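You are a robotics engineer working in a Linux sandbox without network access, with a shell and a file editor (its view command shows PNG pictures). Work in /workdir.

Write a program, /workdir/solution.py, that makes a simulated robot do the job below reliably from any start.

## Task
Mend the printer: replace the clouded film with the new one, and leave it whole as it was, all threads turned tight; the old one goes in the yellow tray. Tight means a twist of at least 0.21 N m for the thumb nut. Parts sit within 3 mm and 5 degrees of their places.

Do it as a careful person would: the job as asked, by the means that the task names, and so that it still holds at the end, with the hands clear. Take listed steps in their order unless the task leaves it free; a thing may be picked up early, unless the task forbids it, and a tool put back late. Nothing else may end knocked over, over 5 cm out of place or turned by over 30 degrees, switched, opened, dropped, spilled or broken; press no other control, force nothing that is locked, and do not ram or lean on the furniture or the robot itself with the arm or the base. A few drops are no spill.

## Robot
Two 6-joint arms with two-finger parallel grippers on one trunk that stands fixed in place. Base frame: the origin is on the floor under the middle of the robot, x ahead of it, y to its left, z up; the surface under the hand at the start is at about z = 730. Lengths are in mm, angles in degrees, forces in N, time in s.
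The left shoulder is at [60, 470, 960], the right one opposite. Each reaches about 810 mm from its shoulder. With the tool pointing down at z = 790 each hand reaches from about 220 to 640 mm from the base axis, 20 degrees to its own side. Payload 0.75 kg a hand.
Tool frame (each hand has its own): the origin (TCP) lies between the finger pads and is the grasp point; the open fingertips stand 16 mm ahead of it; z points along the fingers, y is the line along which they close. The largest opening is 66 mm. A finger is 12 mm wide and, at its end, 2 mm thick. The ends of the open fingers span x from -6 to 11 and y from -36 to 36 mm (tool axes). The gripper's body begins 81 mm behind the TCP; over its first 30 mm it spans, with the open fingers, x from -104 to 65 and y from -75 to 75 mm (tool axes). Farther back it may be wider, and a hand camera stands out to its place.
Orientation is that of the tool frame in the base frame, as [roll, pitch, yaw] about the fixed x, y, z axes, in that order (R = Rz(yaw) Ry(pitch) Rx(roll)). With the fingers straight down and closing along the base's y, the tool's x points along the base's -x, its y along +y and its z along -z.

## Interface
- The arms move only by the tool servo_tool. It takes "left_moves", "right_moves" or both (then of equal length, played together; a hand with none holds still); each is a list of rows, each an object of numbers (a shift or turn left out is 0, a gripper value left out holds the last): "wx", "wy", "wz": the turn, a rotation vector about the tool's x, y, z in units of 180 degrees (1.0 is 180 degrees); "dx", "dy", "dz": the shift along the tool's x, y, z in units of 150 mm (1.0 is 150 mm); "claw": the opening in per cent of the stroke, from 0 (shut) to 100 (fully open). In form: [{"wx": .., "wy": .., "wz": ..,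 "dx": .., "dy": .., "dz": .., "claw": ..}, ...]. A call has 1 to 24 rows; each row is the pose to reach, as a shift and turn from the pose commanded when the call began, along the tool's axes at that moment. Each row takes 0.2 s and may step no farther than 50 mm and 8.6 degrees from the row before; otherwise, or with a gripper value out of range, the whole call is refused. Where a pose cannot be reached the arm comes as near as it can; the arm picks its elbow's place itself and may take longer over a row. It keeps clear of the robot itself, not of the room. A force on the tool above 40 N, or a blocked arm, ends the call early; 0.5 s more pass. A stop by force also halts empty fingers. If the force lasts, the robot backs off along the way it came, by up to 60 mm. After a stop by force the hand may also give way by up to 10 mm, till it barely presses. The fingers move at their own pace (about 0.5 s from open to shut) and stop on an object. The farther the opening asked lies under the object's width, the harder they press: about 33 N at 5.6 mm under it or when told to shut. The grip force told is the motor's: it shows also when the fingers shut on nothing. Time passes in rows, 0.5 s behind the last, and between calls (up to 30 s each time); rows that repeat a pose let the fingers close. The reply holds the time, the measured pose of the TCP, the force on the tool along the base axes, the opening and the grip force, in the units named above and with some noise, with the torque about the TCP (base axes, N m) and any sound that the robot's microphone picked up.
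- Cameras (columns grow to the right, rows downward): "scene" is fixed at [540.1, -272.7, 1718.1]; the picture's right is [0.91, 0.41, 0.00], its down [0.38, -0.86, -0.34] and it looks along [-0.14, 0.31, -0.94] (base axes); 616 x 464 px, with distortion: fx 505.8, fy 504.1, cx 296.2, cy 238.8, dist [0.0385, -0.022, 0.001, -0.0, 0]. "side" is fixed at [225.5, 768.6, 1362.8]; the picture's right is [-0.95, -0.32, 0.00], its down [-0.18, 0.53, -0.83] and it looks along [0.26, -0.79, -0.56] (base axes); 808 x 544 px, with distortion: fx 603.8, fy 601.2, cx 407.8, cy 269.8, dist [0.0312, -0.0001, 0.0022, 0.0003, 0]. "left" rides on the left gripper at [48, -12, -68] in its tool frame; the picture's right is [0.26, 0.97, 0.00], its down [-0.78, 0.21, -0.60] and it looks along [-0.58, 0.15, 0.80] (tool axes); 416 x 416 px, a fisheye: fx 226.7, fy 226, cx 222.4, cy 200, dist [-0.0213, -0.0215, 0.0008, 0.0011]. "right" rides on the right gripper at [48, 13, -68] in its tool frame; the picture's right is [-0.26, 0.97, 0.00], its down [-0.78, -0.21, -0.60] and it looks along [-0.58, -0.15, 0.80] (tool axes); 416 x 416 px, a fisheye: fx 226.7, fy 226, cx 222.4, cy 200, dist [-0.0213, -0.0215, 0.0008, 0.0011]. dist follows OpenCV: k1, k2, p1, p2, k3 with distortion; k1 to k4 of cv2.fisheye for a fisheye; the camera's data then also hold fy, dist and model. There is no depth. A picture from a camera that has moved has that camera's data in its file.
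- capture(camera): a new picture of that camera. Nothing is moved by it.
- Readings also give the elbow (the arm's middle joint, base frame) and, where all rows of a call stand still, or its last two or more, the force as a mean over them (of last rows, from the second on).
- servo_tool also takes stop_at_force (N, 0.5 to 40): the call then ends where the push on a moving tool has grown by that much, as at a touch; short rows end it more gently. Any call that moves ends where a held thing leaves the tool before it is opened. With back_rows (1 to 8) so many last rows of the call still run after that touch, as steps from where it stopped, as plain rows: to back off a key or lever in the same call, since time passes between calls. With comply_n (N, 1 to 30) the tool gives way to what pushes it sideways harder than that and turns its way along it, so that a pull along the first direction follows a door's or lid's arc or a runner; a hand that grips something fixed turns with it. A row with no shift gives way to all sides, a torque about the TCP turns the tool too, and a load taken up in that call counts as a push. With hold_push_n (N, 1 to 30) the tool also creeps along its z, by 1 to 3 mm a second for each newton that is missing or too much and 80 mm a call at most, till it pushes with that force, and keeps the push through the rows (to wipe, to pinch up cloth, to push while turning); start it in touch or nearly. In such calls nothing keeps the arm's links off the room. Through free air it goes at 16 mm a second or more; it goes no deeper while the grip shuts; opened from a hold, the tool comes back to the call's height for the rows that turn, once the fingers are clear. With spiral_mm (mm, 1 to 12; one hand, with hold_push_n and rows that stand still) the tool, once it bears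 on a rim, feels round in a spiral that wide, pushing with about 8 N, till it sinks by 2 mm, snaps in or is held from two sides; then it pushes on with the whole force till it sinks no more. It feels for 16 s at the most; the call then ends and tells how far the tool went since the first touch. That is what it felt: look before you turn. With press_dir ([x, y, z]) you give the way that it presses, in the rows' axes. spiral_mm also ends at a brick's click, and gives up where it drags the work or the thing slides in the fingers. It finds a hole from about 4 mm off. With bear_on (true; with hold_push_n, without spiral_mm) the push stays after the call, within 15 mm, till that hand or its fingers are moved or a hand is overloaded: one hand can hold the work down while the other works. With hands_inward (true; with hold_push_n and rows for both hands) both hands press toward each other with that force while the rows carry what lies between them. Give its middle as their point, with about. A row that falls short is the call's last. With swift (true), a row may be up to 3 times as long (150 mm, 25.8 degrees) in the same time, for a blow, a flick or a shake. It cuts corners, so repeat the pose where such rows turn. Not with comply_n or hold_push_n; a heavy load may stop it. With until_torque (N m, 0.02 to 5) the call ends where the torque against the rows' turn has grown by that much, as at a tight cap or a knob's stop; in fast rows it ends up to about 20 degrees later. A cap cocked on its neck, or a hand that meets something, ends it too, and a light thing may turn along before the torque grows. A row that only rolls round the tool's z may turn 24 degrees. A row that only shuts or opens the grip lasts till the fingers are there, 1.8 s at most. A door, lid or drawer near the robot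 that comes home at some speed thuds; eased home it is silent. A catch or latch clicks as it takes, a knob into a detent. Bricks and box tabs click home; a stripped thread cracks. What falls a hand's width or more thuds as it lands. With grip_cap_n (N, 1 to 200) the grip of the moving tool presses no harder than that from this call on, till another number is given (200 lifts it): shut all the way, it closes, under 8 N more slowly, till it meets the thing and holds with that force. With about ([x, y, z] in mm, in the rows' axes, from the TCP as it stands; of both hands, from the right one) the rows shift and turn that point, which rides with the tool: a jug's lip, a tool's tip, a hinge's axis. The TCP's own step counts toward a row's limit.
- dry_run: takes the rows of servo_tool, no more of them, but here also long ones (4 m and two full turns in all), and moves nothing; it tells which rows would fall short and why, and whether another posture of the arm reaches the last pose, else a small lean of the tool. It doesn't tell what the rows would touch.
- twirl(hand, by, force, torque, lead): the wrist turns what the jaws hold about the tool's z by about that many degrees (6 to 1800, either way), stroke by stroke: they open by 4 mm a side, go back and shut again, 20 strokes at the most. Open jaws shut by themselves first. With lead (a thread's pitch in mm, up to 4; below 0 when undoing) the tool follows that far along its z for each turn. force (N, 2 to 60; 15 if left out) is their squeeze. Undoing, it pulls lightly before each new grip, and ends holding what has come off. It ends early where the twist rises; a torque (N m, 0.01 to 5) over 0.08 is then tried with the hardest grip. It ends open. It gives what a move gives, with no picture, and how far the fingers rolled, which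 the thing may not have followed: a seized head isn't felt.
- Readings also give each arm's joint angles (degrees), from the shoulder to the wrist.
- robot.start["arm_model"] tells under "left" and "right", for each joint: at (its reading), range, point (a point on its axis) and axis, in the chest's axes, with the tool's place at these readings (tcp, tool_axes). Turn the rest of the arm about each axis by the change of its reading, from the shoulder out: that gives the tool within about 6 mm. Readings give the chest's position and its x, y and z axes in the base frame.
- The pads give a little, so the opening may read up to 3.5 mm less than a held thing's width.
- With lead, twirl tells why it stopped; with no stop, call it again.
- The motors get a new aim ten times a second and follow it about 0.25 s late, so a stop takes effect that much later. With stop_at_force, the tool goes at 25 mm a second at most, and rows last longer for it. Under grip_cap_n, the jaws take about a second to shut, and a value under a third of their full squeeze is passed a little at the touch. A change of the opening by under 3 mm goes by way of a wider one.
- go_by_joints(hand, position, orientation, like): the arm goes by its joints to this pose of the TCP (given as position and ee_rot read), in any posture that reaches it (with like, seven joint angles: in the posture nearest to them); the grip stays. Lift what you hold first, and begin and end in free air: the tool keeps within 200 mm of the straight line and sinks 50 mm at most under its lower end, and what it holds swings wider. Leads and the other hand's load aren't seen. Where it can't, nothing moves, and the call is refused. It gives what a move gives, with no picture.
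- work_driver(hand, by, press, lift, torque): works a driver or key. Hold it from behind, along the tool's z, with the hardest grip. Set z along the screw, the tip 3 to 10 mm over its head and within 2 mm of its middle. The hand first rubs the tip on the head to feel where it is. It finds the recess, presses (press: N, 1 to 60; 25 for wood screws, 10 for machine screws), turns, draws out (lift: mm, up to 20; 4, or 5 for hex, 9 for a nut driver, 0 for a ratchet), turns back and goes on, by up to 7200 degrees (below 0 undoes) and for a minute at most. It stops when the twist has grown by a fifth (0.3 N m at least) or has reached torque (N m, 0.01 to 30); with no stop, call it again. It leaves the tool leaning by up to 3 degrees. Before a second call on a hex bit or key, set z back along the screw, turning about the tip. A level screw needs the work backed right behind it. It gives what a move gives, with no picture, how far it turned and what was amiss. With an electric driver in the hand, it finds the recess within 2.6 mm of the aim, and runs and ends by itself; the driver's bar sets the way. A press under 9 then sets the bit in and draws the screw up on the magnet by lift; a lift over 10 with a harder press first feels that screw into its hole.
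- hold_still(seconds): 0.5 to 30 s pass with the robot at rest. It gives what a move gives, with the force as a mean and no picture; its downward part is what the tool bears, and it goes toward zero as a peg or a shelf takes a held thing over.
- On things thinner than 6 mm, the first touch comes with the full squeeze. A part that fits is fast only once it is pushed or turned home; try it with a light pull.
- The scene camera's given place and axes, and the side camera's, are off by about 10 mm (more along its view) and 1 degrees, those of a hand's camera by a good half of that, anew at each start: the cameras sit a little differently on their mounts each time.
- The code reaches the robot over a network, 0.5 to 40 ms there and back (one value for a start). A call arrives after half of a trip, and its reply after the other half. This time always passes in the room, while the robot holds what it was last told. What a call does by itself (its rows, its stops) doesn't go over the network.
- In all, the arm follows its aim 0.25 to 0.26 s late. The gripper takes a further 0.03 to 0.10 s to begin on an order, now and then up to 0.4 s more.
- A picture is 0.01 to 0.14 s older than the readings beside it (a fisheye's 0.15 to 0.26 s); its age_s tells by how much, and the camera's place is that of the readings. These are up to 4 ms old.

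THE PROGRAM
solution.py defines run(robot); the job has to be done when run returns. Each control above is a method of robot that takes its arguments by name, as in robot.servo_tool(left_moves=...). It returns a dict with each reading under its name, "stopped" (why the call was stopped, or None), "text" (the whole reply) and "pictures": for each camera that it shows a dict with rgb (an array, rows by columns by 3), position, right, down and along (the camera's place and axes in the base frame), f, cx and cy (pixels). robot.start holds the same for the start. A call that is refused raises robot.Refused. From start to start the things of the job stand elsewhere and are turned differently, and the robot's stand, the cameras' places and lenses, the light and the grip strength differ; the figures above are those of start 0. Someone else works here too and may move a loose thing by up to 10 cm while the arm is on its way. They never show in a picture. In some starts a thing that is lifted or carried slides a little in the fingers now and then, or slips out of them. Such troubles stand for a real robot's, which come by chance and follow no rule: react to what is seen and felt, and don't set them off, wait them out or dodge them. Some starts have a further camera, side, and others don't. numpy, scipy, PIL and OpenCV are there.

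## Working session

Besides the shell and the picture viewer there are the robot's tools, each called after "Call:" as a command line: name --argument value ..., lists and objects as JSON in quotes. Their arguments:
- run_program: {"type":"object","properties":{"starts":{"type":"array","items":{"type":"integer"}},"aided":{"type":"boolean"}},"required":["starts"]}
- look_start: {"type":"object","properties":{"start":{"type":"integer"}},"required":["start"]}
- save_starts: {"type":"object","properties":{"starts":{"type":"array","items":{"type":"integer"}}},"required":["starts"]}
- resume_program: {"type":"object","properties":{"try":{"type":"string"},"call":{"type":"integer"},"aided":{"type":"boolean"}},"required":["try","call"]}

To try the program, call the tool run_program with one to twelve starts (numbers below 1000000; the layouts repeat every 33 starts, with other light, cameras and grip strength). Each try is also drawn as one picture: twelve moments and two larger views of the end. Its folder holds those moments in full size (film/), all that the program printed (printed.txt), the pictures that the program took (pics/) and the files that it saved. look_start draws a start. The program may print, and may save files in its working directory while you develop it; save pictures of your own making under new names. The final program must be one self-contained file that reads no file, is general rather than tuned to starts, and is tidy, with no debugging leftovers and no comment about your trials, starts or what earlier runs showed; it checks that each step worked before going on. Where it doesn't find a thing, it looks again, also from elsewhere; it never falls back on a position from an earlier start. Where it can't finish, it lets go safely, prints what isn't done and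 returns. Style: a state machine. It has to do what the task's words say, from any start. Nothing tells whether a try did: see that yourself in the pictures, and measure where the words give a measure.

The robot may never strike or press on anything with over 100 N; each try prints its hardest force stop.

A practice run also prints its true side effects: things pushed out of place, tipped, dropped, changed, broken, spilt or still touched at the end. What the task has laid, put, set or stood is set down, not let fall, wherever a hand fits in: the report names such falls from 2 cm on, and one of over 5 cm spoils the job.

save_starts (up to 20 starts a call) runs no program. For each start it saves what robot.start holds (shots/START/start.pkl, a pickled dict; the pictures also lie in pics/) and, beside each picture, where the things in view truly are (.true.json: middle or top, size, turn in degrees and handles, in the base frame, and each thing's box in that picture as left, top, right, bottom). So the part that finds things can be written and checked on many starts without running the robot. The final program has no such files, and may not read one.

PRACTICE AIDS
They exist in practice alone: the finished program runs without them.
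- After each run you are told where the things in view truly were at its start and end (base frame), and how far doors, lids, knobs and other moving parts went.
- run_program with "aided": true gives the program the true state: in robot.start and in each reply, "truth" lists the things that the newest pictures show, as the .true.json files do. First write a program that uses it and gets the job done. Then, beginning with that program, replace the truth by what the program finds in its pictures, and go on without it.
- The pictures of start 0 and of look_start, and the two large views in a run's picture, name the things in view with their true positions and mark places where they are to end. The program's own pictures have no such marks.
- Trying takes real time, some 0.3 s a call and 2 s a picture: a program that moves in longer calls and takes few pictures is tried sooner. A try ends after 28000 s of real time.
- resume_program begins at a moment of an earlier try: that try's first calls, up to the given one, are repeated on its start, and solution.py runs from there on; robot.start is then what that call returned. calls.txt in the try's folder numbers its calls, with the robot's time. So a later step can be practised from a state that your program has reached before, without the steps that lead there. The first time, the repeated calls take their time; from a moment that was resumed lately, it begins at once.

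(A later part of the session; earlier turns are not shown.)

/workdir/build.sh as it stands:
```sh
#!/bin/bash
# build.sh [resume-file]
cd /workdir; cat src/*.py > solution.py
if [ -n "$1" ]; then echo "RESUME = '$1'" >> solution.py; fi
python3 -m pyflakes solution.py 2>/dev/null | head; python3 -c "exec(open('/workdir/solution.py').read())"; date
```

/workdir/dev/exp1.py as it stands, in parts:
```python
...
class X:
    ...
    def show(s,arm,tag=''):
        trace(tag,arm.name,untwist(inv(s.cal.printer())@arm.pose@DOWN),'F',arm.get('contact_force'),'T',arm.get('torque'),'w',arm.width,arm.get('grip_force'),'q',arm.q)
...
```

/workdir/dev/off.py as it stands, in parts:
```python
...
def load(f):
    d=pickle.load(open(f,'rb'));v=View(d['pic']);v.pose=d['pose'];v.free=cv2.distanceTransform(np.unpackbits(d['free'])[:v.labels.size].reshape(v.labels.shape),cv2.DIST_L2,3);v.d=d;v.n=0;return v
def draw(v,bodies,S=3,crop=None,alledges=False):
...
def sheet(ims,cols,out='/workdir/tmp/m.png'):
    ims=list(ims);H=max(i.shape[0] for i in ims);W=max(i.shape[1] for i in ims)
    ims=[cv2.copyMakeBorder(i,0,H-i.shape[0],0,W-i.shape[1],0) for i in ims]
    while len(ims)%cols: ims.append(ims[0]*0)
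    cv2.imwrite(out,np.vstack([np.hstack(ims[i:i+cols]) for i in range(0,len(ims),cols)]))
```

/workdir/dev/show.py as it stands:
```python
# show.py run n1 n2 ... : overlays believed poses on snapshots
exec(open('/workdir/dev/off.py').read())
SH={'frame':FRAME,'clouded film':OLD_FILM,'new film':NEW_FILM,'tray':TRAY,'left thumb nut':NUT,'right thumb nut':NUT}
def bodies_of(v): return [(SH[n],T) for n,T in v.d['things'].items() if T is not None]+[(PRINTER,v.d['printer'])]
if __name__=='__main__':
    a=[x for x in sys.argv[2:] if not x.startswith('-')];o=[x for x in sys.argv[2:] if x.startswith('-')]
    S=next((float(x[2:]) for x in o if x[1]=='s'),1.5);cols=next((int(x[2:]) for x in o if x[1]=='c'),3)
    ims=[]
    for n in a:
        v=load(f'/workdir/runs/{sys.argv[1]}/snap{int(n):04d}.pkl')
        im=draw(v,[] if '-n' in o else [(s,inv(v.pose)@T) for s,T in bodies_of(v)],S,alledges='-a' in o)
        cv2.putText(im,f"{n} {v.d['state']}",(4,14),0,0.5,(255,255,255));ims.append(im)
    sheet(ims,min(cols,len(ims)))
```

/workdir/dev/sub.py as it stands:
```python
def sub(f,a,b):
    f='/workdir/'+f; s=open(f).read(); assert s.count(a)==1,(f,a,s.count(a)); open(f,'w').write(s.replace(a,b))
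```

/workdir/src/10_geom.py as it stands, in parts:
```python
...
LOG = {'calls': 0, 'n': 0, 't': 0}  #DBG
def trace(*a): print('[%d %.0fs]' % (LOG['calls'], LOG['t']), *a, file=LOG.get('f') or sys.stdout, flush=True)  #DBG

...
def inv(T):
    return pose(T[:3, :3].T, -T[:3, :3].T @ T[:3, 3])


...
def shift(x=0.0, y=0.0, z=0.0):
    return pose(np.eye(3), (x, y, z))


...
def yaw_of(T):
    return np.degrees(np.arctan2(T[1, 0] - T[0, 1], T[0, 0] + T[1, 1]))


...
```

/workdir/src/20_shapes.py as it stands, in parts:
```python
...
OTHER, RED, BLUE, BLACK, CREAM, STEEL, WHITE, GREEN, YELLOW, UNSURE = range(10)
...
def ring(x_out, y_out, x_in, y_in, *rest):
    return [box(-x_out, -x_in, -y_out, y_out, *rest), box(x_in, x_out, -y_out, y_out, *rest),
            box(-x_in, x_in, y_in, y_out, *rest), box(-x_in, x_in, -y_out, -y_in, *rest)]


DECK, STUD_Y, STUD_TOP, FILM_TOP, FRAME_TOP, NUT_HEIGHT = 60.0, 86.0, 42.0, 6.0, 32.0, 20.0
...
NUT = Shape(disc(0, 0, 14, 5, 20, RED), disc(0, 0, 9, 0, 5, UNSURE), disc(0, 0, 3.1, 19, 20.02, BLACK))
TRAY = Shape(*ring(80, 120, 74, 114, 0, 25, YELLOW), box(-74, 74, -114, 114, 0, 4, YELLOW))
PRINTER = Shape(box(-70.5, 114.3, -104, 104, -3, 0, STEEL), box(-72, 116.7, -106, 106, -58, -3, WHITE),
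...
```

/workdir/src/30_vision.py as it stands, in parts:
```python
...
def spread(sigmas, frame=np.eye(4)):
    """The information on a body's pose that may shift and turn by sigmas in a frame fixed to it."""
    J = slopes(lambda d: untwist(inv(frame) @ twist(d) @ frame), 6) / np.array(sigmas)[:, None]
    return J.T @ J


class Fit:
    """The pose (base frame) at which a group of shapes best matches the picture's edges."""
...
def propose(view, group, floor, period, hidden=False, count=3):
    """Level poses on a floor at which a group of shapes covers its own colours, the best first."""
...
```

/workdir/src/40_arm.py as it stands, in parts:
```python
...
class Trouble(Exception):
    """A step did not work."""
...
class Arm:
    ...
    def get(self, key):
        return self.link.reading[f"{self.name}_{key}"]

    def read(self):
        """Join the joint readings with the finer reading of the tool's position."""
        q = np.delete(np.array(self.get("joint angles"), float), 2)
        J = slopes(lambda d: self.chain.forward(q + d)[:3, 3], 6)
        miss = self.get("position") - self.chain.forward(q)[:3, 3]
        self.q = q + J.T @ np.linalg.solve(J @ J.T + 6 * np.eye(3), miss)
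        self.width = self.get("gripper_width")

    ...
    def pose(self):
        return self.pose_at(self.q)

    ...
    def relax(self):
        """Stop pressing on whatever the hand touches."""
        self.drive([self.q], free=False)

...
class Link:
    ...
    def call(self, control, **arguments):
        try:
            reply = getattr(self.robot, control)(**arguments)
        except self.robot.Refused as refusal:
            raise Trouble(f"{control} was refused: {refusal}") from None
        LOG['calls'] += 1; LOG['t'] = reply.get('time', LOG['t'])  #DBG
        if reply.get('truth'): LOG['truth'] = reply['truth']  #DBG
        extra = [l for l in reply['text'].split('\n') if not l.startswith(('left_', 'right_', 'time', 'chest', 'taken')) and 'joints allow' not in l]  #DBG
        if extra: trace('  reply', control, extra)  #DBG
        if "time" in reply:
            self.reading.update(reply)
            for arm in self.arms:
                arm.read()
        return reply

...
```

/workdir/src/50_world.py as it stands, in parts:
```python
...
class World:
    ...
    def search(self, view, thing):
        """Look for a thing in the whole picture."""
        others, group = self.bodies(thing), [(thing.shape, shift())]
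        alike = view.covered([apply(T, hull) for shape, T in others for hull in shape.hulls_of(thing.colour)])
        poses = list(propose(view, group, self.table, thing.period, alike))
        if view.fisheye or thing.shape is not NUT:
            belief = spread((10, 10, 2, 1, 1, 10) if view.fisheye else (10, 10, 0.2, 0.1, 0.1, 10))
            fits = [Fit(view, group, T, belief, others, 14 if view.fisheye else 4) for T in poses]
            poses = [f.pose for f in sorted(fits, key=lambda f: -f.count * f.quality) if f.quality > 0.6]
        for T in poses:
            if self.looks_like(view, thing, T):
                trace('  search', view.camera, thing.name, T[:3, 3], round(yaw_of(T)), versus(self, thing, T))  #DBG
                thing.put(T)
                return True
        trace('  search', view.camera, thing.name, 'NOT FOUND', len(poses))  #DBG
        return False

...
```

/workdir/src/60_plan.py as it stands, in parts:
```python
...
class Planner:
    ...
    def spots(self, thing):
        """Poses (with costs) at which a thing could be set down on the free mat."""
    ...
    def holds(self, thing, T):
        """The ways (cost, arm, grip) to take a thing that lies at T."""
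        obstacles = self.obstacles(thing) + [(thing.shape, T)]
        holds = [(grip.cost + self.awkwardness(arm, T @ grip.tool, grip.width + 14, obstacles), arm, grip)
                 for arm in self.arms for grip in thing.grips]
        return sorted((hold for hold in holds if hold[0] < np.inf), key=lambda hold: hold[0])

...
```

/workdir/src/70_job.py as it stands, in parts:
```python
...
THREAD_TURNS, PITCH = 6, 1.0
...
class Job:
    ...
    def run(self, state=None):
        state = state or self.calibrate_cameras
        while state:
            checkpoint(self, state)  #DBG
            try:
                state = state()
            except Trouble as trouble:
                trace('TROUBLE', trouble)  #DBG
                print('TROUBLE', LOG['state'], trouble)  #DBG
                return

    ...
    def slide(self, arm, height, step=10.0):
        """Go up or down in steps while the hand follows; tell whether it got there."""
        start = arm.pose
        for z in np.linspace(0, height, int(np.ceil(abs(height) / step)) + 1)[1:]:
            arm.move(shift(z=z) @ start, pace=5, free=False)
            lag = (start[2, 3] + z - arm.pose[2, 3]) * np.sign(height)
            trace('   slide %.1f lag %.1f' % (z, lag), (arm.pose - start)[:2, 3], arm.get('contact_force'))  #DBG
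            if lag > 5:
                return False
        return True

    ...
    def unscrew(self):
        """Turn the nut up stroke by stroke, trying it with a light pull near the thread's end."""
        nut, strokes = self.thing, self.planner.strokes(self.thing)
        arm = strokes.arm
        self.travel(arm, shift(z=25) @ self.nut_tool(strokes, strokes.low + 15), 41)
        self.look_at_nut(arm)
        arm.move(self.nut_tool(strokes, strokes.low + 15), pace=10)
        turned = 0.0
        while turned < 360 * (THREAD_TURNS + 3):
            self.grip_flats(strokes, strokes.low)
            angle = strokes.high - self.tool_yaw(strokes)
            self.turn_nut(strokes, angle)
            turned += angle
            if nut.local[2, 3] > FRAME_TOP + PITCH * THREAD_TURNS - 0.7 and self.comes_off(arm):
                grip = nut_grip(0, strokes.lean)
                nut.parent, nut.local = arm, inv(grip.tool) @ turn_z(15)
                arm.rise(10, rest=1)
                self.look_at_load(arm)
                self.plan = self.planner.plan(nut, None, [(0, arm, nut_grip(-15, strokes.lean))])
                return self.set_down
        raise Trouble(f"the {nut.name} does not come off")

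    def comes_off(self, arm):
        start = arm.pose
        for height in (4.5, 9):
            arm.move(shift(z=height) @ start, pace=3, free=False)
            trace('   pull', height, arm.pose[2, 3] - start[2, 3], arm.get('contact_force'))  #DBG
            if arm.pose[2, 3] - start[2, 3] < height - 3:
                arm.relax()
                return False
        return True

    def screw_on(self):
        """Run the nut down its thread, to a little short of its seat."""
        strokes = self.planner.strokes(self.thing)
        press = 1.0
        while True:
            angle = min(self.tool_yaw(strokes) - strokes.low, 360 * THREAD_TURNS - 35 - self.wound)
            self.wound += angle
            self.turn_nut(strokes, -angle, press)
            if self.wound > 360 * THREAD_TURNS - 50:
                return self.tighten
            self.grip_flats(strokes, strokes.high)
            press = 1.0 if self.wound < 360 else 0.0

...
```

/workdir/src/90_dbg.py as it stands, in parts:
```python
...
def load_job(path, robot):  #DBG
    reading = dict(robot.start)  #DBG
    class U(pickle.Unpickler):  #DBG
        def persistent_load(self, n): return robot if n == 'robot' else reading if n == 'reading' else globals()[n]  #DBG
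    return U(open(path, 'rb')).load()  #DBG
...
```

Call:
run_program --starts '[0,5]' --aided true

```text
start 0: the program ran to its end; ended at 22 s after 19 calls; force stops 0; side effects: none; picture: runs/012_start0/film.png
truly, at the start (base frame, mm): new film middle [458.0, -214.0, 740.0], turned 2.0 degrees; vat frame middle [433.0, -25.0, 809.0], turned -90.0 degrees; thumb nut middle [433.0, 61.0, 832.0], turned -90.0 degrees; thumb nut middle [433.0, -111.0, 832.0], turned -90.0 degrees; clouded film middle [423.0, -25.0, 800.0], turned -90.0 degrees; yellow tray top [405.0, 225.0, 734.0], turned -90.0 degrees; yellow tray middle [405.0, 225.0, 742.0], turned -90.0 degrees; small printer middle [455.0, -25.0, 837.0], turned -90.0 degrees
truly, at the end (base frame, mm): new film middle [458.0, -214.0, 740.0], turned 2.0 degrees; vat frame middle [433.0, -25.0, 809.0], turned -90.0 degrees; thumb nut middle [433.0, 61.0, 832.0], turned -90.0 degrees; thumb nut middle [433.0, -111.0, 832.0], turned -90.0 degrees; clouded film middle [423.0, -25.0, 800.0], turned -90.0 degrees; yellow tray top [405.0, 225.0, 734.0], turned -90.0 degrees; printed van middle [335.0, 515.0, 739.0], turned 10.0 degrees; deckhouse middle [460.0, -598.0, 747.0], turned -95.0 degrees; magnet tin middle [455.0, 510.0, 738.0], turned -98.0 degrees; ballast block middle [380.0, -625.0, 739.0], turned -82.0 degrees; brown parts box right side middle [383.0, 616.0, 731.0], turned to 0.0 degrees (shut 90.0, open 0.0); towing bollard middle [545.0, -555.0, 743.0], turned -98.0 degrees; brown parts box right back ear middle [467.0, 616.0, 731.0], turned to 0.0 degrees (shut 90.0, open 0.0); brown parts box right front ear middle [296.0, 616.0, 731.0], turned to -0.0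 degrees (shut 90.0, open 0.0); towing winch middle [550.0, -635.0, 744.0], turned -80.0 degrees; brown parts box right lid wing middle [549.0, 627.0, 731.0], turned to 0.0 degrees (shut 90.0, open 0.0)
truly, parts that move: brown parts box right side turns from 90 (shut) to 0 (open) degrees: 0 at the start, 0 to 0 on the way, 0 at the end; brown parts box right back ear turns from 90 (shut) to 0 (open) degrees: 0 at the start, 0 to 0 on the way, 0 at the end; brown parts box right front ear turns from 90 (shut) to 0 (open) degrees: -0 at the start, -0 to -0 on the way, -0 at the end; brown parts box right lid wing turns from 90 (shut) to 0 (open) degrees: 0 at the start, 0 to 0 on the way, 0 at the end; brown parts box back wall turns from 90 (shut) to 0 (open) degrees: -0 at the start, -0 to -0 on the way, -0 at the end; brown parts box front wall turns from 90 (shut) to 0 (open) degrees: -0 at the start, -0 to -0 on the way, -0 at the end
TROUBLE calibrate_arms the tray is not in sight

start 5: the program ran to its end; ended at 146 s after 91 calls; force stops 0; side effects: vat nut is still touched; picture: runs/012_start5/film.png
truly, at the start (base frame, mm): new film middle [277.0, -194.0, 740.0], turned -110.0 degrees; vat frame middle [383.0, 25.0, 809.0], turned -90.0 degrees; thumb nut middle [383.0, 111.0, 832.0], turned -90.0 degrees; thumb nut middle [383.0, -61.0, 832.0], turned -90.0 degrees; clouded film middle [373.0, 25.0, 800.0], turned -90.0 degrees; yellow tray top [355.0, 275.0, 734.0], turned -90.0 degrees; small printer middle [405.0, 25.0, 837.0], turned -90.0 degrees; yellow tray middle [355.0, 275.0, 742.0], turned -90.0 degrees; vat film leaflet middle [660.0, 206.0, 863.0], turned -101.0 degrees
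truly, at the end (base frame, mm): new film middle [277.0, -194.0, 740.0], turned -110.0 degrees; vat frame middle [383.0, 25.0, 809.0], turned -90.0 degrees; thumb nut middle [381.0, 113.0, 843.0], turned -46.0 degrees; thumb nut middle [383.0, -61.0, 832.0], turned -90.0 degrees; clouded film middle [373.0, 25.0, 800.0], turned -90.0 degrees; yellow tray top [355.0, 275.0, 734.0], turned -90.0 degrees; small printer middle [405.0, 25.0, 837.0], turned -90.0 degrees; yellow tray middle [355.0, 275.0, 742.0], turned -90.0 degrees; vat film leaflet middle [660.0, 206.0, 863.0], turned -101.0 degrees; deckhouse middle [410.0, -548.0, 747.0], turned -95.0 degrees; towing bollard middle [495.0, -505.0, 743.0], turned -98.0 degrees; ballast block middle [330.0, -575.0, 739.0], turned -82.0 degrees; towing winch middle [500.0, -585.0, 744.0], turned -80.0 degrees
truly, parts that move: brown parts box right back ear turns from 90 (shut) to 0 (open) degrees: 0 at the start, 0 to 0 on the way, 0 at the end; brown parts box right side turns from 90 (shut) to 0 (open) degrees: 0 at the start, 0 to 0 on the way, 0 at the end; brown parts box right lid wing turns from 90 (shut) to 0 (open) degrees: 0 at the start, 0 to 0 on the way, 0 at the end; brown parts box right front ear turns from 90 (shut) to 0 (open) degrees: -0 at the start, -0 to -0 on the way, -0 at the end; brown parts box back wall turns from 90 (shut) to 0 (open) degrees: -0 at the start, -0 to -0 on the way, -0 at the end
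TROUBLE unscrew left thumb nut the left thumb nut does not come off
```

```bash
cd /workdir && export OMP_NUM_THREADS=1 OPENBLAS_NUM_THREADS=1; tail -6 runs/012_start0/log.txt | cut -c1-200;  grep -v "route\| look " runs/012_start5/log.txt | sed -n '10,200p' | cut -c1-150; python3 dev/show.py 012_start0 19 -s1
```

```text
[17 19s]   look right q 0.95 351 [-0.73  1.48  0.25  0.61  0.02 -0.09]
[17 19s]   route right 0 11 [30. 30.]
[19 22s]   camera 0.9518716577540107 178 [-12.04  11.44 -25.04   0.29   0.5    0.11]
[19 22s]   search scene new film [ 451.91 -206.34  727.87] 92 err [-5.7 -2.3 -2.1] -0 tilt 0
[19 22s]   search scene tray NOT FOUND 0
[19 22s] TROUBLE the tray is not in sight
[25 33s]   calibrated [384.39  24.72 788.13  -0.28   1.15   0.25  -0.17  -2.41  -1.06  -0.31  -0.03   0.01   0.    -0.07  -0.     0.01  -0.92   0.09  
[25 33s] STATE begin_step left thumb nut cpu 7
[25 33s] STATE unscrew left thumb nut cpu 7
[25 33s]   strokes left (0, np.float64(-215.6076689724034), np.float64(120.39233102759661))
[27 36s]   measure left thumb nut q 1.00 62 [ 0.7   0.06  0.63 -0.03  0.05 -0.53] err [ 2.3 -0.1 -1.2] -1 tilt 0
[30 39s]   measure left thumb nut q 1.00 67 [ 0.33 -0.05  0.12  0.03 -0.06  0.59] err [ 1.5 -0.2 -0.8] -0 tilt 0
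[32 41s]    settled 2 [-0.88  0.76  1.1   0.14  0.46  0.05]
[34 45s]    turned 315 z 33.6 [-1.7, 2.4, -0.4] [-0.6, -0.28, 0.04] 26.1 [-1.02  0.13 -1.  ]
[36 49s]   measure left thumb nut q 1.00 70 [ 0.46  0.66 -0.31  0.04  0.02  0.93] err [ 1.3 -0.4 -1.2] -3 tilt 0
[37 52s]    settled 1 [-0.09 -0.29  0.24 -0.02 -0.06 -0.34]
[39 56s]    turned 330 z 34.2 [-11.9, 13.7, -5.7] [-0.49, -0.13, 0.05] 26.1 [ 0.23  0.02 -0.08]
[41 60s]   measure left thumb nut q 1.00 73 [ 0.18  0.59  0.07  0.04 -0.02 -2.01] err [ 1.  -0.3 -1.2] -4 tilt 0
[41 60s]    settled 0 [ 0.01 -0.66  0.95  0.2   0.04  1.86]
[43 65s]    turned 330 z 35.2 [-4.3, 5.4, -2.7] [-0.06, 0.51, 0.0] 26.1 [ 0.7   0.3  -1.11]
[45 69s]   measure left thumb nut q 0.96 78 [-0.    0.34  0.05  0.01  0.01 -1.32] err [ 0.6 -0.4 -1.2] -4 tilt 0
[46 70s]    settled 1 [ 0.45 -0.44  0.94  0.17  0.24 -0.36]
[48 75s]    turned 333 z 36.2 [-11.0, 10.1, 0.7] [0.04, -0.24, -0.01] 26.1 [ 0.92 -0.05 -0.27]
[50 79s]   measure left thumb nut q 1.00 74 [-0.54  0.54 -0.11  0.01  0.02 -1.11] err [ 1.  -0.3 -1.4] -4 tilt 0
[51 80s]    settled 1 [ 0.69 -0.54 -0.51 -0.28 -0.16 -0.84]
[53 84s]    turned 332 z 37.0 [2.3, -2.9, 0.4] [0.43, 0.27, -0.07] 26.1 [0.63 0.13 0.66]
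[55 88s]   measure left thumb nut q 1.00 73 [-1.09  0.15 -0.25  0.01 -0.01 -1.33] err [ 1.4 -0.1 -0.7] -4 tilt 0
[55 88s]    settled 0 [ 0.75 -0.95 -0.3  -0.34 -0.29  1.76]
[57 93s]    turned 329 z 37.7 [-2.3, 1.1, -1.6] [0.47, 0.3, -0.07] 26.1 [1.11 0.03 0.72]
[58 94s]    pull 4.5 0.016274679701268724 [-3.9, 4.8, -13.0]
[61 99s]   measure left thumb nut q 0.98 80 [-0.27  0.05  0.27 -0.07  0.02 -1.24] err [ 0.6 -0.4 -0.6] -3 tilt 0
[62 100s]    settled 1 [-0.43  0.2  -0.81  0.07 -0.17 -0.45]
[64 105s]    turned 333 z 38.9 [-3.1, 2.9, -1.7] [-0.2, -0.06, -0.02] 26.1 [-0.32 -0.07  0.91]
[65 106s]    pull 4.5 0.9850783097264184 [-2.4, 2.0, -7.8]
[68 111s]   measure left thumb nut q 1.00 69 [-0.95 -1.15 -0.58 -0.09 -0.04 -1.79] err [ 1.8 -0.2 -1.2] -3 tilt 0
[68 111s]    settled 0 [ 0.58  0.25  0.6  -0.12 -0.29  2.62]
[70 116s]    turned 329 z 39.2 [-6.0, 6.3, -2.0] [-0.06, -0.16, -0.02] 26.1 [0.18 0.47 0.27]
[71 117s]    pull 4.5 0.78307976856604 [-1.3, -0.9, -7.9]
[74 122s]   measure left thumb nut q 1.00 73 [-0.14 -1.35 -0.83 -0.02  0.01 -1.77] err [ 1.8 -0.1 -1.1] -4 tilt 0
[74 122s]    settled 0 [ 0.46 -0.01  0.41 -0.21 -0.52  1.87]
[76 126s]    turned 332 z 39.3 [-6.1, 7.7, -1.5] [-0.16, -0.22, -0.02] 26.1 [0.62 0.31 0.17]
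[77 128s]    pull 4.5 1.9779776531775042 [-2.7, 1.7, -7.3]
[78 129s]    pull 9 4.852203916091867 [7.9, -8.5, -5.3]
[81 134s]   measure left thumb nut q 1.00 72 [ 0.39 -0.94 -1.01 -0.01 -0.02 -0.75] err [ 1.5 -0.2 -1.2] -3 tilt 0
[86 138s]    settled 4 [-0.5   0.23 -1.68  0.17  0.15  0.01]
[88 142s]    turned 332 z 39.2 [-6.8, 7.9, 0.1] [-0.31, -0.31, 0.05] 26.1 [-0.88  0.18  1.56]
[89 144s]    pull 4.5 2.8823749090939828 [-2.0, 2.1, -8.1]
[90 145s]    pull 9 5.364095172609382 [12.1, -11.6, -5.4]
[91 146s] TROUBLE the left thumb nut does not come off
```

View /workdir/tmp/m.png

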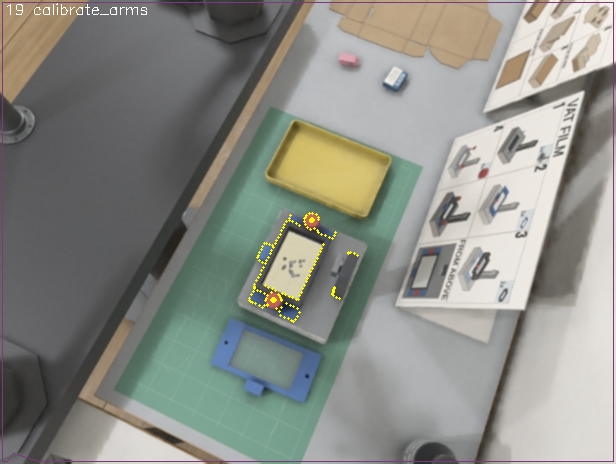

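```bash
cd /workdir && export OMP_NUM_THREADS=1 OPENBLAS_NUM_THREADS=1 && cat > dev/moves.py <<'E'
import pickle,sys,numpy as np
np.set_printoptions(precision=2,suppress=True,linewidth=200,floatmode='fixed',sign=' ')
a,b=int(sys.argv[2]),int(sys.argv[3])
for n,name,free,first,last,q,way,band,rows,rest in pickle.load(open(f'/workdir/runs/{sys.argv[1]}/moves.pkl','rb')):
    if a<=n<=b: print(n,name[0],'FC'[not free],rows,rest,'ask',(last-first)[[0,1,2,4]],'over',(q-last)[[0,1,2,4]],'w',(band[1]-band[0])[1:3])
E
python3 - <<'E'
exec(open('/workdir/dev/off.py').read())
v=load('runs/012_start0/snap0019.pkl');h=cv2.cvtColor(v.image,cv2.COLOR_RGB2HSV);print(h[165,330],h[165,300],h[250,200],h[60,420],h[250,300])
E
tail -3 runs/012_start5/calls.txt | cut -c1-300; ls runs/012_start5/*.pkl | grep -v snap
```

```text
[ 47.67   0.58 202.2 ] [ 47.86   0.59 195.93] [145.03   0.31  83.29] [201.21   0.02 165.22] [ 48.75   0.22 203.58]
89 143.5 s servo_tool
90 145.1 s servo_tool
91 145.9 s servo_tool
runs/012_start5/job0000.pkl
runs/012_start5/job0010.pkl
runs/012_start5/job0011.pkl
runs/012_start5/job0025.pkl
runs/012_start5/moves.pkl
```

```bash
cd /workdir && export OMP_NUM_THREADS=1 OPENBLAS_NUM_THREADS=1 && python3 - <<'E'
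exec(open('/workdir/dev/show.py').read().split("if __name__")[0])
ims=[]
v=load('runs/012_start0/snap0019.pkl');g=[(TRAY,shift())]
for T in propose(v,g,728,180):
    f=Fit(v,g,T,spread((10,10,.2,.1,.1,10)),bodies_of(v),4);print(T[:3,3],yaw_of(T),LOG['score'],f.quality,f.count,f.pose[:3,3],yaw_of(f.pose))
    if not ims: ims.append(draw(v,[(TRAY,inv(v.pose)@f.pose)],4,(330,168,75)))
v=load('runs/012_start5/snap0021.pkl')
f=Fit(v,g,v.d['things']['tray'],spread((10,10,2,1,1,10)),[b for b in bodies_of(v) if b[0] is not TRAY],9);print(f.quality,f.count,f.pose[:3,3],yaw_of(f.pose))
ims.append(draw(v,[(TRAY,inv(v.pose)@f.pose)],2,(208,150,150)))
sheet(ims,2)
print([t for t in v.d['truth'] if 'tray' in t['name']])
E
```

```text
[402. 225. 728.] 90.0 0.68990815 0.5853658536585366 48 [401.83 225.75 727.99] 89.77886794394448
[402. 198. 728.] 90.0 0.51324064 0.25316455696202533 20 [401.82 193.81 728.  ] 89.32236630036702
[375. 222. 728.] 84.0 0.5020882 0.3037974683544304 24 [375.41 225.81 727.99] 89.65427998446145
0.9236641221374046 121 [353.76 278.63 729.4 ] 89.56938819757272
[{'name': 'yellow tray', 'top': [355.0, 275.0, 734.0], 'size': [148.0, 228.0], 'yaw': -90.0}, {'name': 'yellow tray', 'centre': [355.0, 275.0, 742.0], 'size': [160.0, 240.0, 25.0], 'yaw': -90.0, 'tilt': 0, 'foot_top_z': [730.0, 755.0]}]
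```

View /workdir/tmp/m.png

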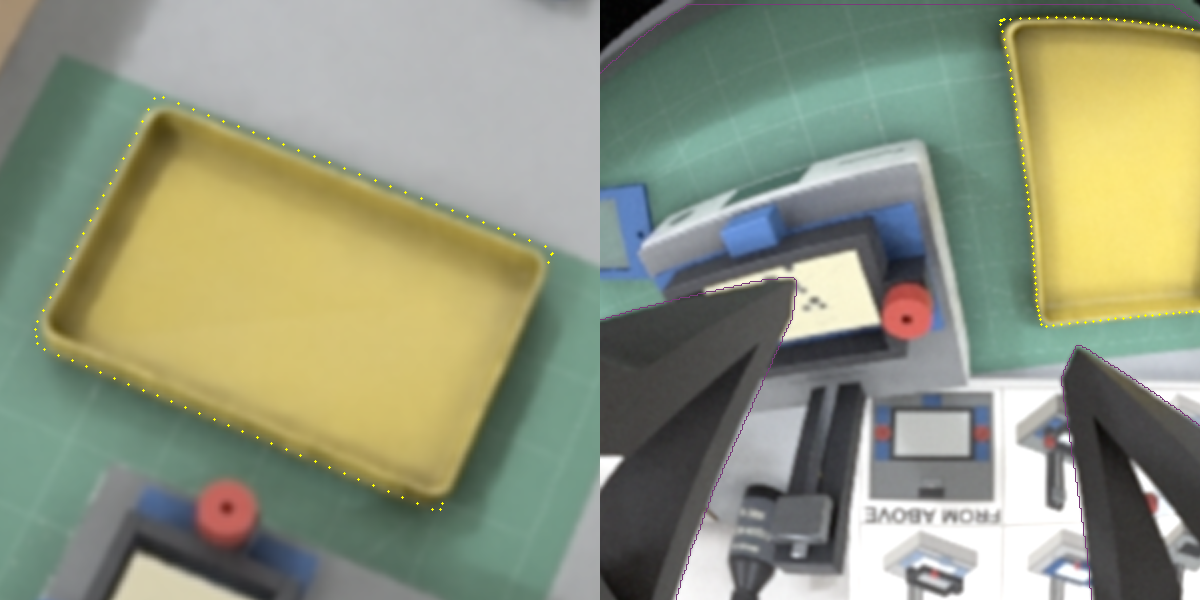

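```bash
cd /workdir && export OMP_NUM_THREADS=1 OPENBLAS_NUM_THREADS=1 && python3 - <<'E'
exec(open('dev/sub.py').read())
sub('src/20_shapes.py','ring(80, 120, 74, 114, 0, 25, YELLOW)','ring(78.5, 118.5, 74, 114, 0, 24, YELLOW)')
sub('src/50_world.py','if f.quality > 0.6]','if f.quality > (0.6 if view.fisheye else 0.4)]')
sub('src/70_job.py','''                trace('TROUBLE', trouble)  #DBG
''','''                trace('TROUBLE', trouble); pickle.dump(LOG.get('moves'), open('moves.pkl', 'wb')) if LOG.get('f') else 0  #DBG
''')
sub('src/70_job.py','if lag > 5:','if lag > 6.5:')
s=open('src/70_job.py').read()
a=s.index('    def comes_off');b=s.index('    def screw_on')
open('src/70_job.py','w').write(s[:a]+s[b:])
sub('src/70_job.py','''if nut.local[2, 3] > FRAME_TOP + PITCH * THREAD_TURNS - 0.7 and self.comes_off(arm):''','''if turned > 360 * THREAD_TURNS + 60 and self.slide(arm, 12, step=4):''')
sub('src/70_job.py','''                return self.set_down
        raise Trouble(f"the {nut.name} does not come off")''','''                return self.set_down
            if turned > 360 * THREAD_TURNS + 60:
                arm.relax()
        raise Trouble(f"the {nut.name} does not come off")''')
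E
./build.sh
```

```text
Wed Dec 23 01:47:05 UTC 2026
```

Call:
run_program --starts '[0,5]' --aided true

```text
start 0: the program ran to its end; ended at 222 s after 140 calls; force stops 0; side effects: none; picture: runs/013_start0/film.png
truly, at the start (base frame, mm): new film middle [458.0, -214.0, 740.0], turned 2.0 degrees; vat frame middle [433.0, -25.0, 809.0], turned -90.0 degrees; thumb nut middle [433.0, 61.0, 832.0], turned -90.0 degrees; thumb nut middle [433.0, -111.0, 832.0], turned -90.0 degrees; clouded film middle [423.0, -25.0, 800.0], turned -90.0 degrees; yellow tray top [405.0, 225.0, 734.0], turned -90.0 degrees; yellow tray middle [405.0, 225.0, 742.0], turned -90.0 degrees; small printer middle [455.0, -25.0, 837.0], turned -90.0 degrees
truly, at the end (base frame, mm): new film middle [458.0, -214.0, 740.0], turned 2.0 degrees; vat frame middle [433.0, -25.0, 809.0], turned -90.0 degrees; thumb nut middle [300.0, 78.0, 740.0], turned 75.0 degrees; thumb nut middle [306.0, -114.0, 740.0], turned 41.0 degrees; clouded film middle [423.0, -25.0, 800.0], turned -90.0 degrees; yellow tray top [405.0, 225.0, 734.0], turned -90.0 degrees; small printer middle [455.0, -25.0, 837.0], turned -90.0 degrees; printed van middle [335.0, 515.0, 739.0], turned 10.0 degrees; magnet tin middle [455.0, 510.0, 738.0], turned -98.0 degrees; yellow tray middle [405.0, 225.0, 742.0], turned -90.0 degrees; brown parts box right side middle [383.0, 616.0, 731.0], turned to 0.0 degrees (shut 90.0, open 0.0); brown parts box right back ear middle [467.0, 616.0, 731.0], turned to 0.0 degrees (shut 90.0, open 0.0); brown parts box right front ear middle [296.0, 616.0, 731.0], turned to -0.0 degrees (shut 90.0, open 0.0); brown parts box right lid wing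 middle [549.0, 627.0, 731.0], turned to 0.0 degrees (shut 90.0, open 0.0); brown parts box middle [383.0, 720.0, 731.0], turned -90.0 degrees; brown parts box back wall middle [467.0, 720.0, 731.0], turned to -0.0 degrees (shut 90.0, open 0.0)
truly, parts that move: brown parts box right side turns from 90 (shut) to 0 (open) degrees: 0 at the start, 0 to 0 on the way, 0 at the end; brown parts box right back ear turns from 90 (shut) to 0 (open) degrees: 0 at the start, 0 to 0 on the way, 0 at the end; brown parts box right front ear turns from 90 (shut) to 0 (open) degrees: -0 at the start, -0 to -0 on the way, -0 at the end; brown parts box right lid wing turns from 90 (shut) to 0 (open) degrees: 0 at the start, 0 to 0 on the way, 0 at the end; brown parts box back wall turns from 90 (shut) to 0 (open) degrees: -0 at the start, -0 to -0 on the way, -0 at the end; brown parts box front wall turns from 90 (shut) to 0 (open) degrees: -0 at the start, -0 to -0 on the way, -0 at the end
TROUBLE pick frame there is no way to move the frame

start 5: the program ran to its end; ended at 108 s after 68 calls; force stops 0; side effects: none; picture: runs/013_start5/film.png
truly, at the start (base frame, mm): new film middle [277.0, -194.0, 740.0], turned -110.0 degrees; vat frame middle [383.0, 25.0, 809.0], turned -90.0 degrees; thumb nut middle [383.0, 111.0, 832.0], turned -90.0 degrees; thumb nut middle [383.0, -61.0, 832.0], turned -90.0 degrees; clouded film middle [373.0, 25.0, 800.0], turned -90.0 degrees; yellow tray top [355.0, 275.0, 734.0], turned -90.0 degrees; small printer middle [405.0, 25.0, 837.0], turned -90.0 degrees; yellow tray middle [355.0, 275.0, 742.0], turned -90.0 degrees; vat film leaflet middle [660.0, 206.0, 863.0], turned -101.0 degrees
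truly, at the end (base frame, mm): new film middle [277.0, -194.0, 740.0], turned -110.0 degrees; vat frame middle [383.0, 25.0, 809.0], turned -90.0 degrees; thumb nut middle [331.0, 177.0, 740.0], turned 178.0 degrees; thumb nut middle [383.0, -61.0, 832.0], turned -90.0 degrees; clouded film middle [373.0, 25.0, 800.0], turned -90.0 degrees; yellow tray top [355.0, 276.0, 734.0], turned -90.0 degrees; small printer middle [405.0, 25.0, 837.0], turned -90.0 degrees; yellow tray middle [355.0, 276.0, 742.0], turned -90.0 degrees; vat film leaflet middle [660.0, 206.0, 863.0], turned -101.0 degrees; deckhouse middle [410.0, -548.0, 747.0], turned -95.0 degrees; towing bollard middle [495.0, -505.0, 743.0], turned -98.0 degrees; ballast block middle [330.0, -575.0, 739.0], turned -82.0 degrees; towing winch middle [500.0, -585.0, 744.0], turned -80.0 degrees
truly, parts that move: brown parts box right back ear turns from 90 (shut) to 0 (open) degrees: 0 at the start, 0 to 0 on the way, 0 at the end; brown parts box right side turns from 90 (shut) to 0 (open) degrees: 0 at the start, 0 to 0 on the way, 0 at the end; brown parts box right lid wing turns from 90 (shut) to 0 (open) degrees: 0 at the start, 0 to 0 on the way, 0 at the end; brown parts box right front ear turns from 90 (shut) to 0 (open) degrees: -0 at the start, -0 to -0 on the way, -0 at the end; brown parts box back wall turns from 90 (shut) to 0 (open) degrees: -0 at the start, -0 to -0 on the way, -0 at the end
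TROUBLE unscrew left thumb nut the left thumb nut does not show on its stud
```

```bash
cd /workdir && export OMP_NUM_THREADS=1 OPENBLAS_NUM_THREADS=1; tail -9 runs/013_start5/log.txt | cut -c1-200; echo; grep -v "route\| look \|settled" runs/013_start0/log.txt | awk '/turned/{n++; if(n%7)next} /measure.*nut/{if(n%7)next} 1' | sed -n '10,200p' | cut -c1-150; python3 dev/moves.py 013_start5 58 68;python3 dev/moves.py 013_start0 60 82
```

```text
[58 94s]   measure left thumb nut q 0.97 78 [-0.53 -0.14 -0.08 -0.04 -0.   -1.05] err [ 0.9 -0.6 -0.4] -5 tilt 0
[60 95s]    settled 2 [ 0.63 -0.58 -0.58 -0.12 -0.38 -0.12]
[62 100s]    turned 331 z 38.9 [-0.3, -1.1, -0.7] [0.07, 0.08, -0.01] 26.1 [-0.26  0.28  0.9 ]
[63 101s]    slide 4.0 lag 3.1 [-0.12 -0.22] [2.0, -3.3, -8.1]
[64 102s]    slide 8.0 lag 4.8 [-0.67  0.52] [1.1, -1.8, -9.3]
[65 103s]    slide 12.0 lag 7.0 [-1.81  2.62] [-0.8, 0.2, -9.4]
[68 108s]   look left q 0.90 189 [-1.19 -0.18  0.09  0.05  0.09 -0.42]
[68 108s]   measure left thumb nut q 0.08 5 [ 0.43 -0.91 -0.14  0.02  0.01 -0.  ] err [ 52.7 -65.6  97.4] 13 tilt 180
[68 108s] TROUBLE the left thumb nut does not show on its stud

[25 31s]   calibrated [432.95 -31.39 787.62  -0.79  -0.29  -0.11   0.01   3.07  -1.65   1.58  -0.04   0.02   0.    -0.11  -0.04  -0.01  -0.21   0.05  
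[25 31s] STATE begin_step left thumb nut cpu 6
[25 31s] STATE unscrew left thumb nut cpu 6
[25 31s]   strokes left (0, np.float64(-215.19799304008845), np.float64(120.80200695991155))
[27 34s]   measure left thumb nut q 1.00 76 [ 0.53  0.02  0.81  0.02 -0.01  0.04] err [ 0.9 -6.  -1.3] -1 tilt 0
[30 37s]   measure left thumb nut q 0.94 73 [ 0.64 -0.03 -0.14  0.05 -0.06 -0.99] err [ 0.9 -6.1 -1.4] -2 tilt 0
[54 86s]   printer slid?
[61 97s]   printer slid?
[63 102s]    turned 331 z 38.8 [-1.0, 1.6, -1.1] [-0.07, -0.1, -0.03] 26.1 [-0.5  -0.1  -1.35]
[64 103s]    slide 4.0 lag 0.0 [-0.61  0.37] [-4.8, 5.5, -6.8]
[65 103s]    slide 8.0 lag 3.6 [-0.81  0.65] [5.8, -7.2, -4.5]
[66 105s]    slide 12.0 lag 5.1 [-1.62  1.23] [-1.8, 2.0, -7.8]
[68 106s]   measure left thumb nut q 0.98 55 [-0.62  0.27 -0.5  -0.21  0.54  0.33] err [-0.5 -6.4 -1.7] -2 tilt 2
[68 106s]   plan left thumb nut left yaw -15 lean 0 NoneType [300.    75.   727.79] 164
[68 106s] STATE set_down left thumb nut cpu 10
[71 117s]   measure left thumb nut q 1.00 57 [ 0.05 -0.04 -1.5   0.36 -0.07  0.04] err [ 0.3 -3.6 -2.1] -1 tilt 2
[73 119s]    slide -4.0 lag 1.9 [ 0.7  -1.19] [-1.7, 0.5, 5.6]
[74 120s]    slide -8.0 lag 3.2 [ 1.15 -1.55] [-0.4, 0.6, 8.1]
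[75 122s]    slide -12.0 lag 7.1 [ 1.45 -2.03] [-8.1, 11.8, 13.6]
[79 125s]   measure left thumb nut q 0.99 73 [ 0.98 -0.23 -0.13 -0.16 -0.32  0.32] err [-0.1 -4.7 -2.2] -0 tilt 0
[79 125s] STATE end_step left thumb nut cpu 10
[79 125s] STATE begin_step right thumb nut cpu 10
[79 125s] STATE unscrew right thumb nut cpu 10
[79 125s]   strokes right (0, np.float64(-123.31074978233715), np.float64(212.68925021766285))
[82 133s]   measure right thumb nut q 1.00 59 [ 0.37  0.23  0.84 -0.08  0.01 -0.43] err [-2.  -5.5 -1.4] -1 tilt 0
[85 136s]   measure right thumb nut q 1.00 73 [ 0.48  0.16 -0.08 -0.04  0.01  1.4 ] err [-1.3 -5.4 -1.5] 0 tilt 0
[90 145s]   printer slid?
[125 206s]    turned 331 z 39.0 [-0.7, 0.8, 0.6] [0.0, -0.09, 0.05] 26.4 [-0.48  0.15 -0.9 ]
[126 207s]    slide 4.0 lag 1.9 [-0.27 -0.51] [2.3, 1.4, -8.0]
[127 208s]    slide 8.0 lag 1.9 [-0.05 -0.43] [-1.1, -1.1, -9.4]
[128 209s]    slide 12.0 lag 1.6 [-0.26 -0.58] [0.4, -0.2, -9.4]
[130 210s]   measure right thumb nut q 1.00 53 [-0.36  0.02 -0.85 -0.48 -0.75  0.81] err [-1.8 -6.1 -1.7] -5 tilt 1
[130 210s]   plan right thumb nut right yaw -15 lean 0 NoneType [ 300.   -120.    727.87] -140
[130 210s] STATE set_down right thumb nut cpu 15
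[132 214s]   measure right thumb nut q 1.00 56 [ 0.33 -0.1  -0.01 -0.33 -0.52  0.79] err [-2.7 -3.8 -0.6] -3 tilt 1
[134 216s]    slide -4.0 lag 1.8 [0.77 1.  ] [-1.0, -0.8, 5.9]
[135 217s]    slide -8.0 lag 3.2 [2.05 2.42] [-1.7, -3.1, 5.5]
[136 219s]    slide -12.0 lag 7.0 [2.44 2.57] [2.7, 2.6, 15.0]
[140 222s]   measure right thumb nut q 0.92 67 [ 0.04  0.    0.24  0.03 -0.21  0.67] err [-2.2 -3.5 -0.5] -0 tilt 0
[140 222s] STATE end_step right thumb nut cpu 15
[140 222s] STATE begin_step frame cpu 15
[140 222s] STATE pick frame cpu 15
[140 222s] TROUBLE there is no way to move the frame
59 l F 1 0 ask [ 0.00  0.00  0.00  0.41] over [-0.09  0.03  0.03 -0.47] w [ 1.70  0.56]
60 l F 1 0 ask [ 0.00  0.00  0.00  0.41] over [ 0.02 -0.00  0.02 -0.29] w [ 1.70  0.56]
62 l C 15 0 ask [ 0.00  0.00 -0.05  0.13] over [ 0.02 -0.05  0.03  0.07] w [ 1.70  0.56]
63 l C 1 0 ask [ 0.00 -0.34 -0.24  0.58] over [ 0.02  0.36  0.00 -0.22] w [ 1.70  0.56]
64 l C 4 0 ask [ 0.00 -0.69 -0.25  0.81] over [-0.01  0.59 -0.04 -0.00] w [ 1.70  0.56]
65 l C 4 0 ask [ 0.00 -0.92 -0.22  0.59] over [ 0.01  0.86 -0.05  0.55] w [ 1.70  0.56]
66 l C 1 0 ask [ 0.00  0.00  0.00  0.00] over [-0.20 -0.01  0.04 -0.11] w [ 1.70  0.56]
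67 l F 15 0 ask [ 0.00  0.00  0.00  0.00] over [-0.02  0.04  0.05  0.19] w [ 1.70  0.56]
60 l F 15 0 ask [ 0.00  0.00  0.00  0.00] over [-0.02 -0.00 -0.09  0.21] w [ 1.68  0.39]
63 l C 15 0 ask [ 0.00  0.00 -0.08  0.13] over [-0.06 -0.01 -0.34  0.36] w [ 1.68  0.39]
64 l C 1 0 ask [ 0.00 -0.22 -0.35  0.58] over [ 0.02  0.23 -0.43  0.63] w [ 1.68  0.39]
65 l C 1 0 ask [ 0.00 -0.45  0.06 -0.04] over [-0.00  0.45 -0.15  0.26] w [ 1.68  0.39]
66 l C 4 0 ask [ 0.00 -0.65 -0.24  0.34] over [ 0.02  0.66 -0.25  0.56] w [ 1.68  0.39]
67 l F 1 1 ask [ 0.00 -0.49 -1.01  1.50] over [ 0.00  0.42  0.24 -0.10] w [ 1.68  0.39]
70 l F 47 1 ask [ 10.47 -12.05  41.31 -31.08] over [ 0.10 -0.66 -0.31  0.47] w [ 1.70  0.42]
72 l F 5 0 ask [ 0.09  3.03  0.16 -2.49] over [-0.04 -0.17  0.33 -0.03] w [ 1.95  0.49]
73 l C 1 0 ask [ 0.00  0.50  0.00 -0.49] over [ 0.00 -0.25  0.01 -0.19] w [ 1.99  0.44]
74 l C 4 0 ask [ 0.00  0.75  0.00 -0.30] over [-0.02 -0.41  0.00 -0.21] w [ 1.99  0.44]
75 l C 4 0 ask [ 0.00  0.92 -0.08 -0.27] over [-0.00 -0.90  0.03  0.17] w [ 1.99  0.44]
76 l C 1 0 ask [ 0.00  0.00  0.00  0.00] over [ 0.02  0.01 -0.03 -0.02] w [ 1.99  0.44]
78 l F 5 1 ask [ 0.00 -4.22 -0.24  4.46] over [ 0.02 -0.09  0.23 -0.49] w [ 1.99  0.44]
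80 l F 16 0 ask [-68.21 -69.24  41.12 -24.60] over [-1.24 -0.52  0.38  0.06] w [ 1.95  0.51]
81 r F 12 1 ask [ 54.79  71.70 -61.52  43.76] over [ 0.20  0.42 -0.32  0.37] w [ 1.61  0.70]
```

```bash
cd /workdir && cat dev/lead.py; ls dev runs runs/010*/ | head -80
```

```text
import pickle,sys
exec(open('src/10_geom.py').read())
U=np.array([150,150,150,180,180,180.])
def rp(r,h): return pose(Rotation.from_euler('xyz',r[h+'_ee_rot'],degrees=True).as_matrix(),r[h+'_position'])
def data(st,h,hyp):
    log=pickle.load(open(f'runs/005_start{st}/log.pkl','rb'));S=pickle.load(open(f'shots/{st}/start.pkl','rb'))
    m=S['arm_model'][h];ch=Chain(np.add(S['chest position'],m['point'][1]),np.sign(m['axis'][0][2]))
    L=[];TAU=[];Q=[];tags=[];TW=[]
    mine=rp(S,h);real=mine.copy();last=S
    for name,tag,cmd,r in log:
        x=untwist(inv(mine)@cmd[h]);mine=cmd[h]
        if hyp=='meas':
            M=real[:3,:3].T@rp(last,h)[:3,:3];x=np.r_[M@x[:3],M@x[3:]]
        elif hyp!='exact': x=np.round(x/U,hyp)*U
        real=real@twist(x);last=r
        if not tag.startswith(h): continue
        q=np.delete(np.array(r[h+'_joint angles']),2)
        J=slopes(lambda d: ch.forward(q+d)[:3,3],6);q=q+J.T@np.linalg.solve(J@J.T+6*np.eye(3),r[h+'_position']-ch.forward(q)[:3,3])
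        T=ch.forward(q)
        W=slopes(lambda d: Rotation.from_matrix(ch.forward(q+d)[:3,:3]@T[:3,:3].T).as_rotvec(degrees=True),6)
        l=wrap(ch.inverse(real)-q)
        if np.abs(l).max()<5: L.append(l);TAU.append(np.degrees(J.T)/1000@r[h+'_contact_force']);TW.append(W.T@r[h+'_torque']);Q.append(q);tags.append(tag[len(h):])
    return map(np.array,(L,TAU,TW,Q,tags))
if __name__=='__main__':
  for st in (5,15,19):
   for h in ('right','left'):
    for hyp in ('exact','meas',3):
        L,TAU,TW,Q,tags=data(st,h,hyp);sel=tags==''
        print(st,h,hyp,'std',L[sel].std(0),'sweep mean',L[tags=='sweep'].mean(0))
  L,TAU,TW,Q,tags=data(5,'right','exact')
  for i in range(0,50): print(tags[i],L[i],TAU[i],TW[i][3:],Q[i]-Q[i-1])
dev:
ba.py
base0.py
base1.py
cam0.py
col.py
crop.py
exp1.py
fake.py
fingerfit.py
fmask.py
kin0.py
lead.py
mont.py
moves.py
off.py
run7.py
run8.py
run9.py
show.py
sub.py
vis0.py

runs:
003_start0
004_start1
004_start3
004_start7
005_start15
005_start19
005_start5
006_start5
007_start5
008_start5
009_start5
010_start5
011_start0
011_start5
012_start0
012_start5
013_start0
013_start5

runs/010_start5/:
calls.txt
film
film.png
log.txt
pics
printed.txt
solution.py
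```

```bash
cd /workdir && export OMP_NUM_THREADS=1 OPENBLAS_NUM_THREADS=1 && python3 - <<'E'
exec(open('dev/sub.py').read())
sub('src/40_arm.py','''        if reply.get('truth'): LOG''','''        if LOG.get('f'): pickle.dump((LOG['calls'], control, arguments, {k: v for k, v in reply.items() if k not in ('pictures', 'truth')}, {a.name: a.command for a in self.arms}), open('raw.pkl', 'ab'))  #DBG
        if reply.get('truth'): LOG''')
E
./build.sh; python3 - <<'E'
exec(open('/workdir/dev/off.py').read())
class R: start={}
job,st,_=load_job('runs/013_start0/job0140.pkl',R)
w=job.world;print(st,len(job.planner.spots(w.frame)),[(round(c,1),a.name,g.yaw,g.lean) for c,a,g in job.planner.holds(w.frame,w.frame.pose)][:5])
cv2.imwrite('tmp/m.png',np.uint8(w.mat*100+w.bare*120))
E
```

```text
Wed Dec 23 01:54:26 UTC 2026
pick 0 [(np.float64(0.0), 'right', -90, 0), (np.float64(0.0), 'right', 90, 0), (np.float64(0.4), 'right', -90, -10), (np.float64(0.4), 'right', 90, 10), (np.float64(1.0), 'left', 90, -10)]
```

View /workdir/tmp/m.png

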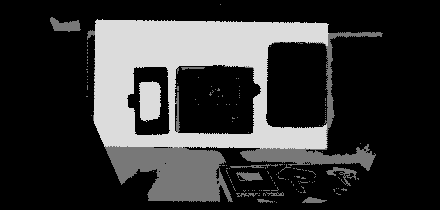

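Call:
run_program --starts '[5]' --aided true

```text
start 5: the program ran to its end; ended at 233 s after 148 calls; force stops 0; side effects: vat wall is still touched; picture: runs/014_start5/film.png
truly, at the start (base frame, mm): new film middle [277.0, -194.0, 740.0], turned -110.0 degrees; vat frame middle [383.0, 25.0, 809.0], turned -90.0 degrees; thumb nut middle [383.0, 111.0, 832.0], turned -90.0 degrees; thumb nut middle [383.0, -61.0, 832.0], turned -90.0 degrees; clouded film middle [373.0, 25.0, 800.0], turned -90.0 degrees; yellow tray top [355.0, 275.0, 734.0], turned -90.0 degrees; small printer middle [405.0, 25.0, 837.0], turned -90.0 degrees; yellow tray middle [355.0, 275.0, 742.0], turned -90.0 degrees; vat film leaflet middle [660.0, 206.0, 863.0], turned -101.0 degrees
truly, at the end (base frame, mm): new film middle [277.0, -194.0, 740.0], turned -110.0 degrees; vat frame middle [382.0, 24.0, 817.0], turned -90.0 degrees; thumb nut middle [259.0, 128.0, 740.0], turned 75.0 degrees; thumb nut middle [406.0, -162.0, 740.0], turned -68.0 degrees; clouded film middle [372.0, 25.0, 800.0], turned -90.0 degrees; yellow tray top [355.0, 275.0, 734.0], turned -90.0 degrees; small printer middle [405.0, 25.0, 837.0], turned -90.0 degrees; yellow tray middle [355.0, 275.0, 742.0], turned -90.0 degrees; magnet tin middle [405.0, 560.0, 738.0], turned -98.0 degrees; vat film leaflet middle [660.0, 206.0, 863.0], turned -101.0 degrees; printed van middle [285.0, 565.0, 739.0], turned 10.0 degrees; brown parts box right side middle [333.0, 666.0, 731.0], turned to 0.0 degrees (shut 90.0, open 0.0); brown parts box right lid wing middle [499.0, 677.0, 731.0], turned to 0.0 degrees (shut 90.0, open 0.0); brown parts box right front ear middle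 [246.0, 666.0, 731.0], turned to -0.0 degrees (shut 90.0, open 0.0); brown parts box back wall middle [417.0, 770.0, 731.0], turned to -0.0 degrees (shut 90.0, open 0.0); brown parts box middle [333.0, 770.0, 731.0], turned -90.0 degrees
truly, parts that move: brown parts box right back ear turns from 90 (shut) to 0 (open) degrees: 0 at the start, 0 to 0 on the way, 0 at the end; brown parts box right side turns from 90 (shut) to 0 (open) degrees: 0 at the start, 0 to 0 on the way, 0 at the end; brown parts box right lid wing turns from 90 (shut) to 0 (open) degrees: 0 at the start, 0 to 0 on the way, 0 at the end; brown parts box right front ear turns from 90 (shut) to 0 (open) degrees: -0 at the start, -0 to -0 on the way, -0 at the end; brown parts box back wall turns from 90 (shut) to 0 (open) degrees: -0 at the start, -0 to -0 on the way, -0 at the end
TROUBLE pick frame the frame sticks on the studs
```

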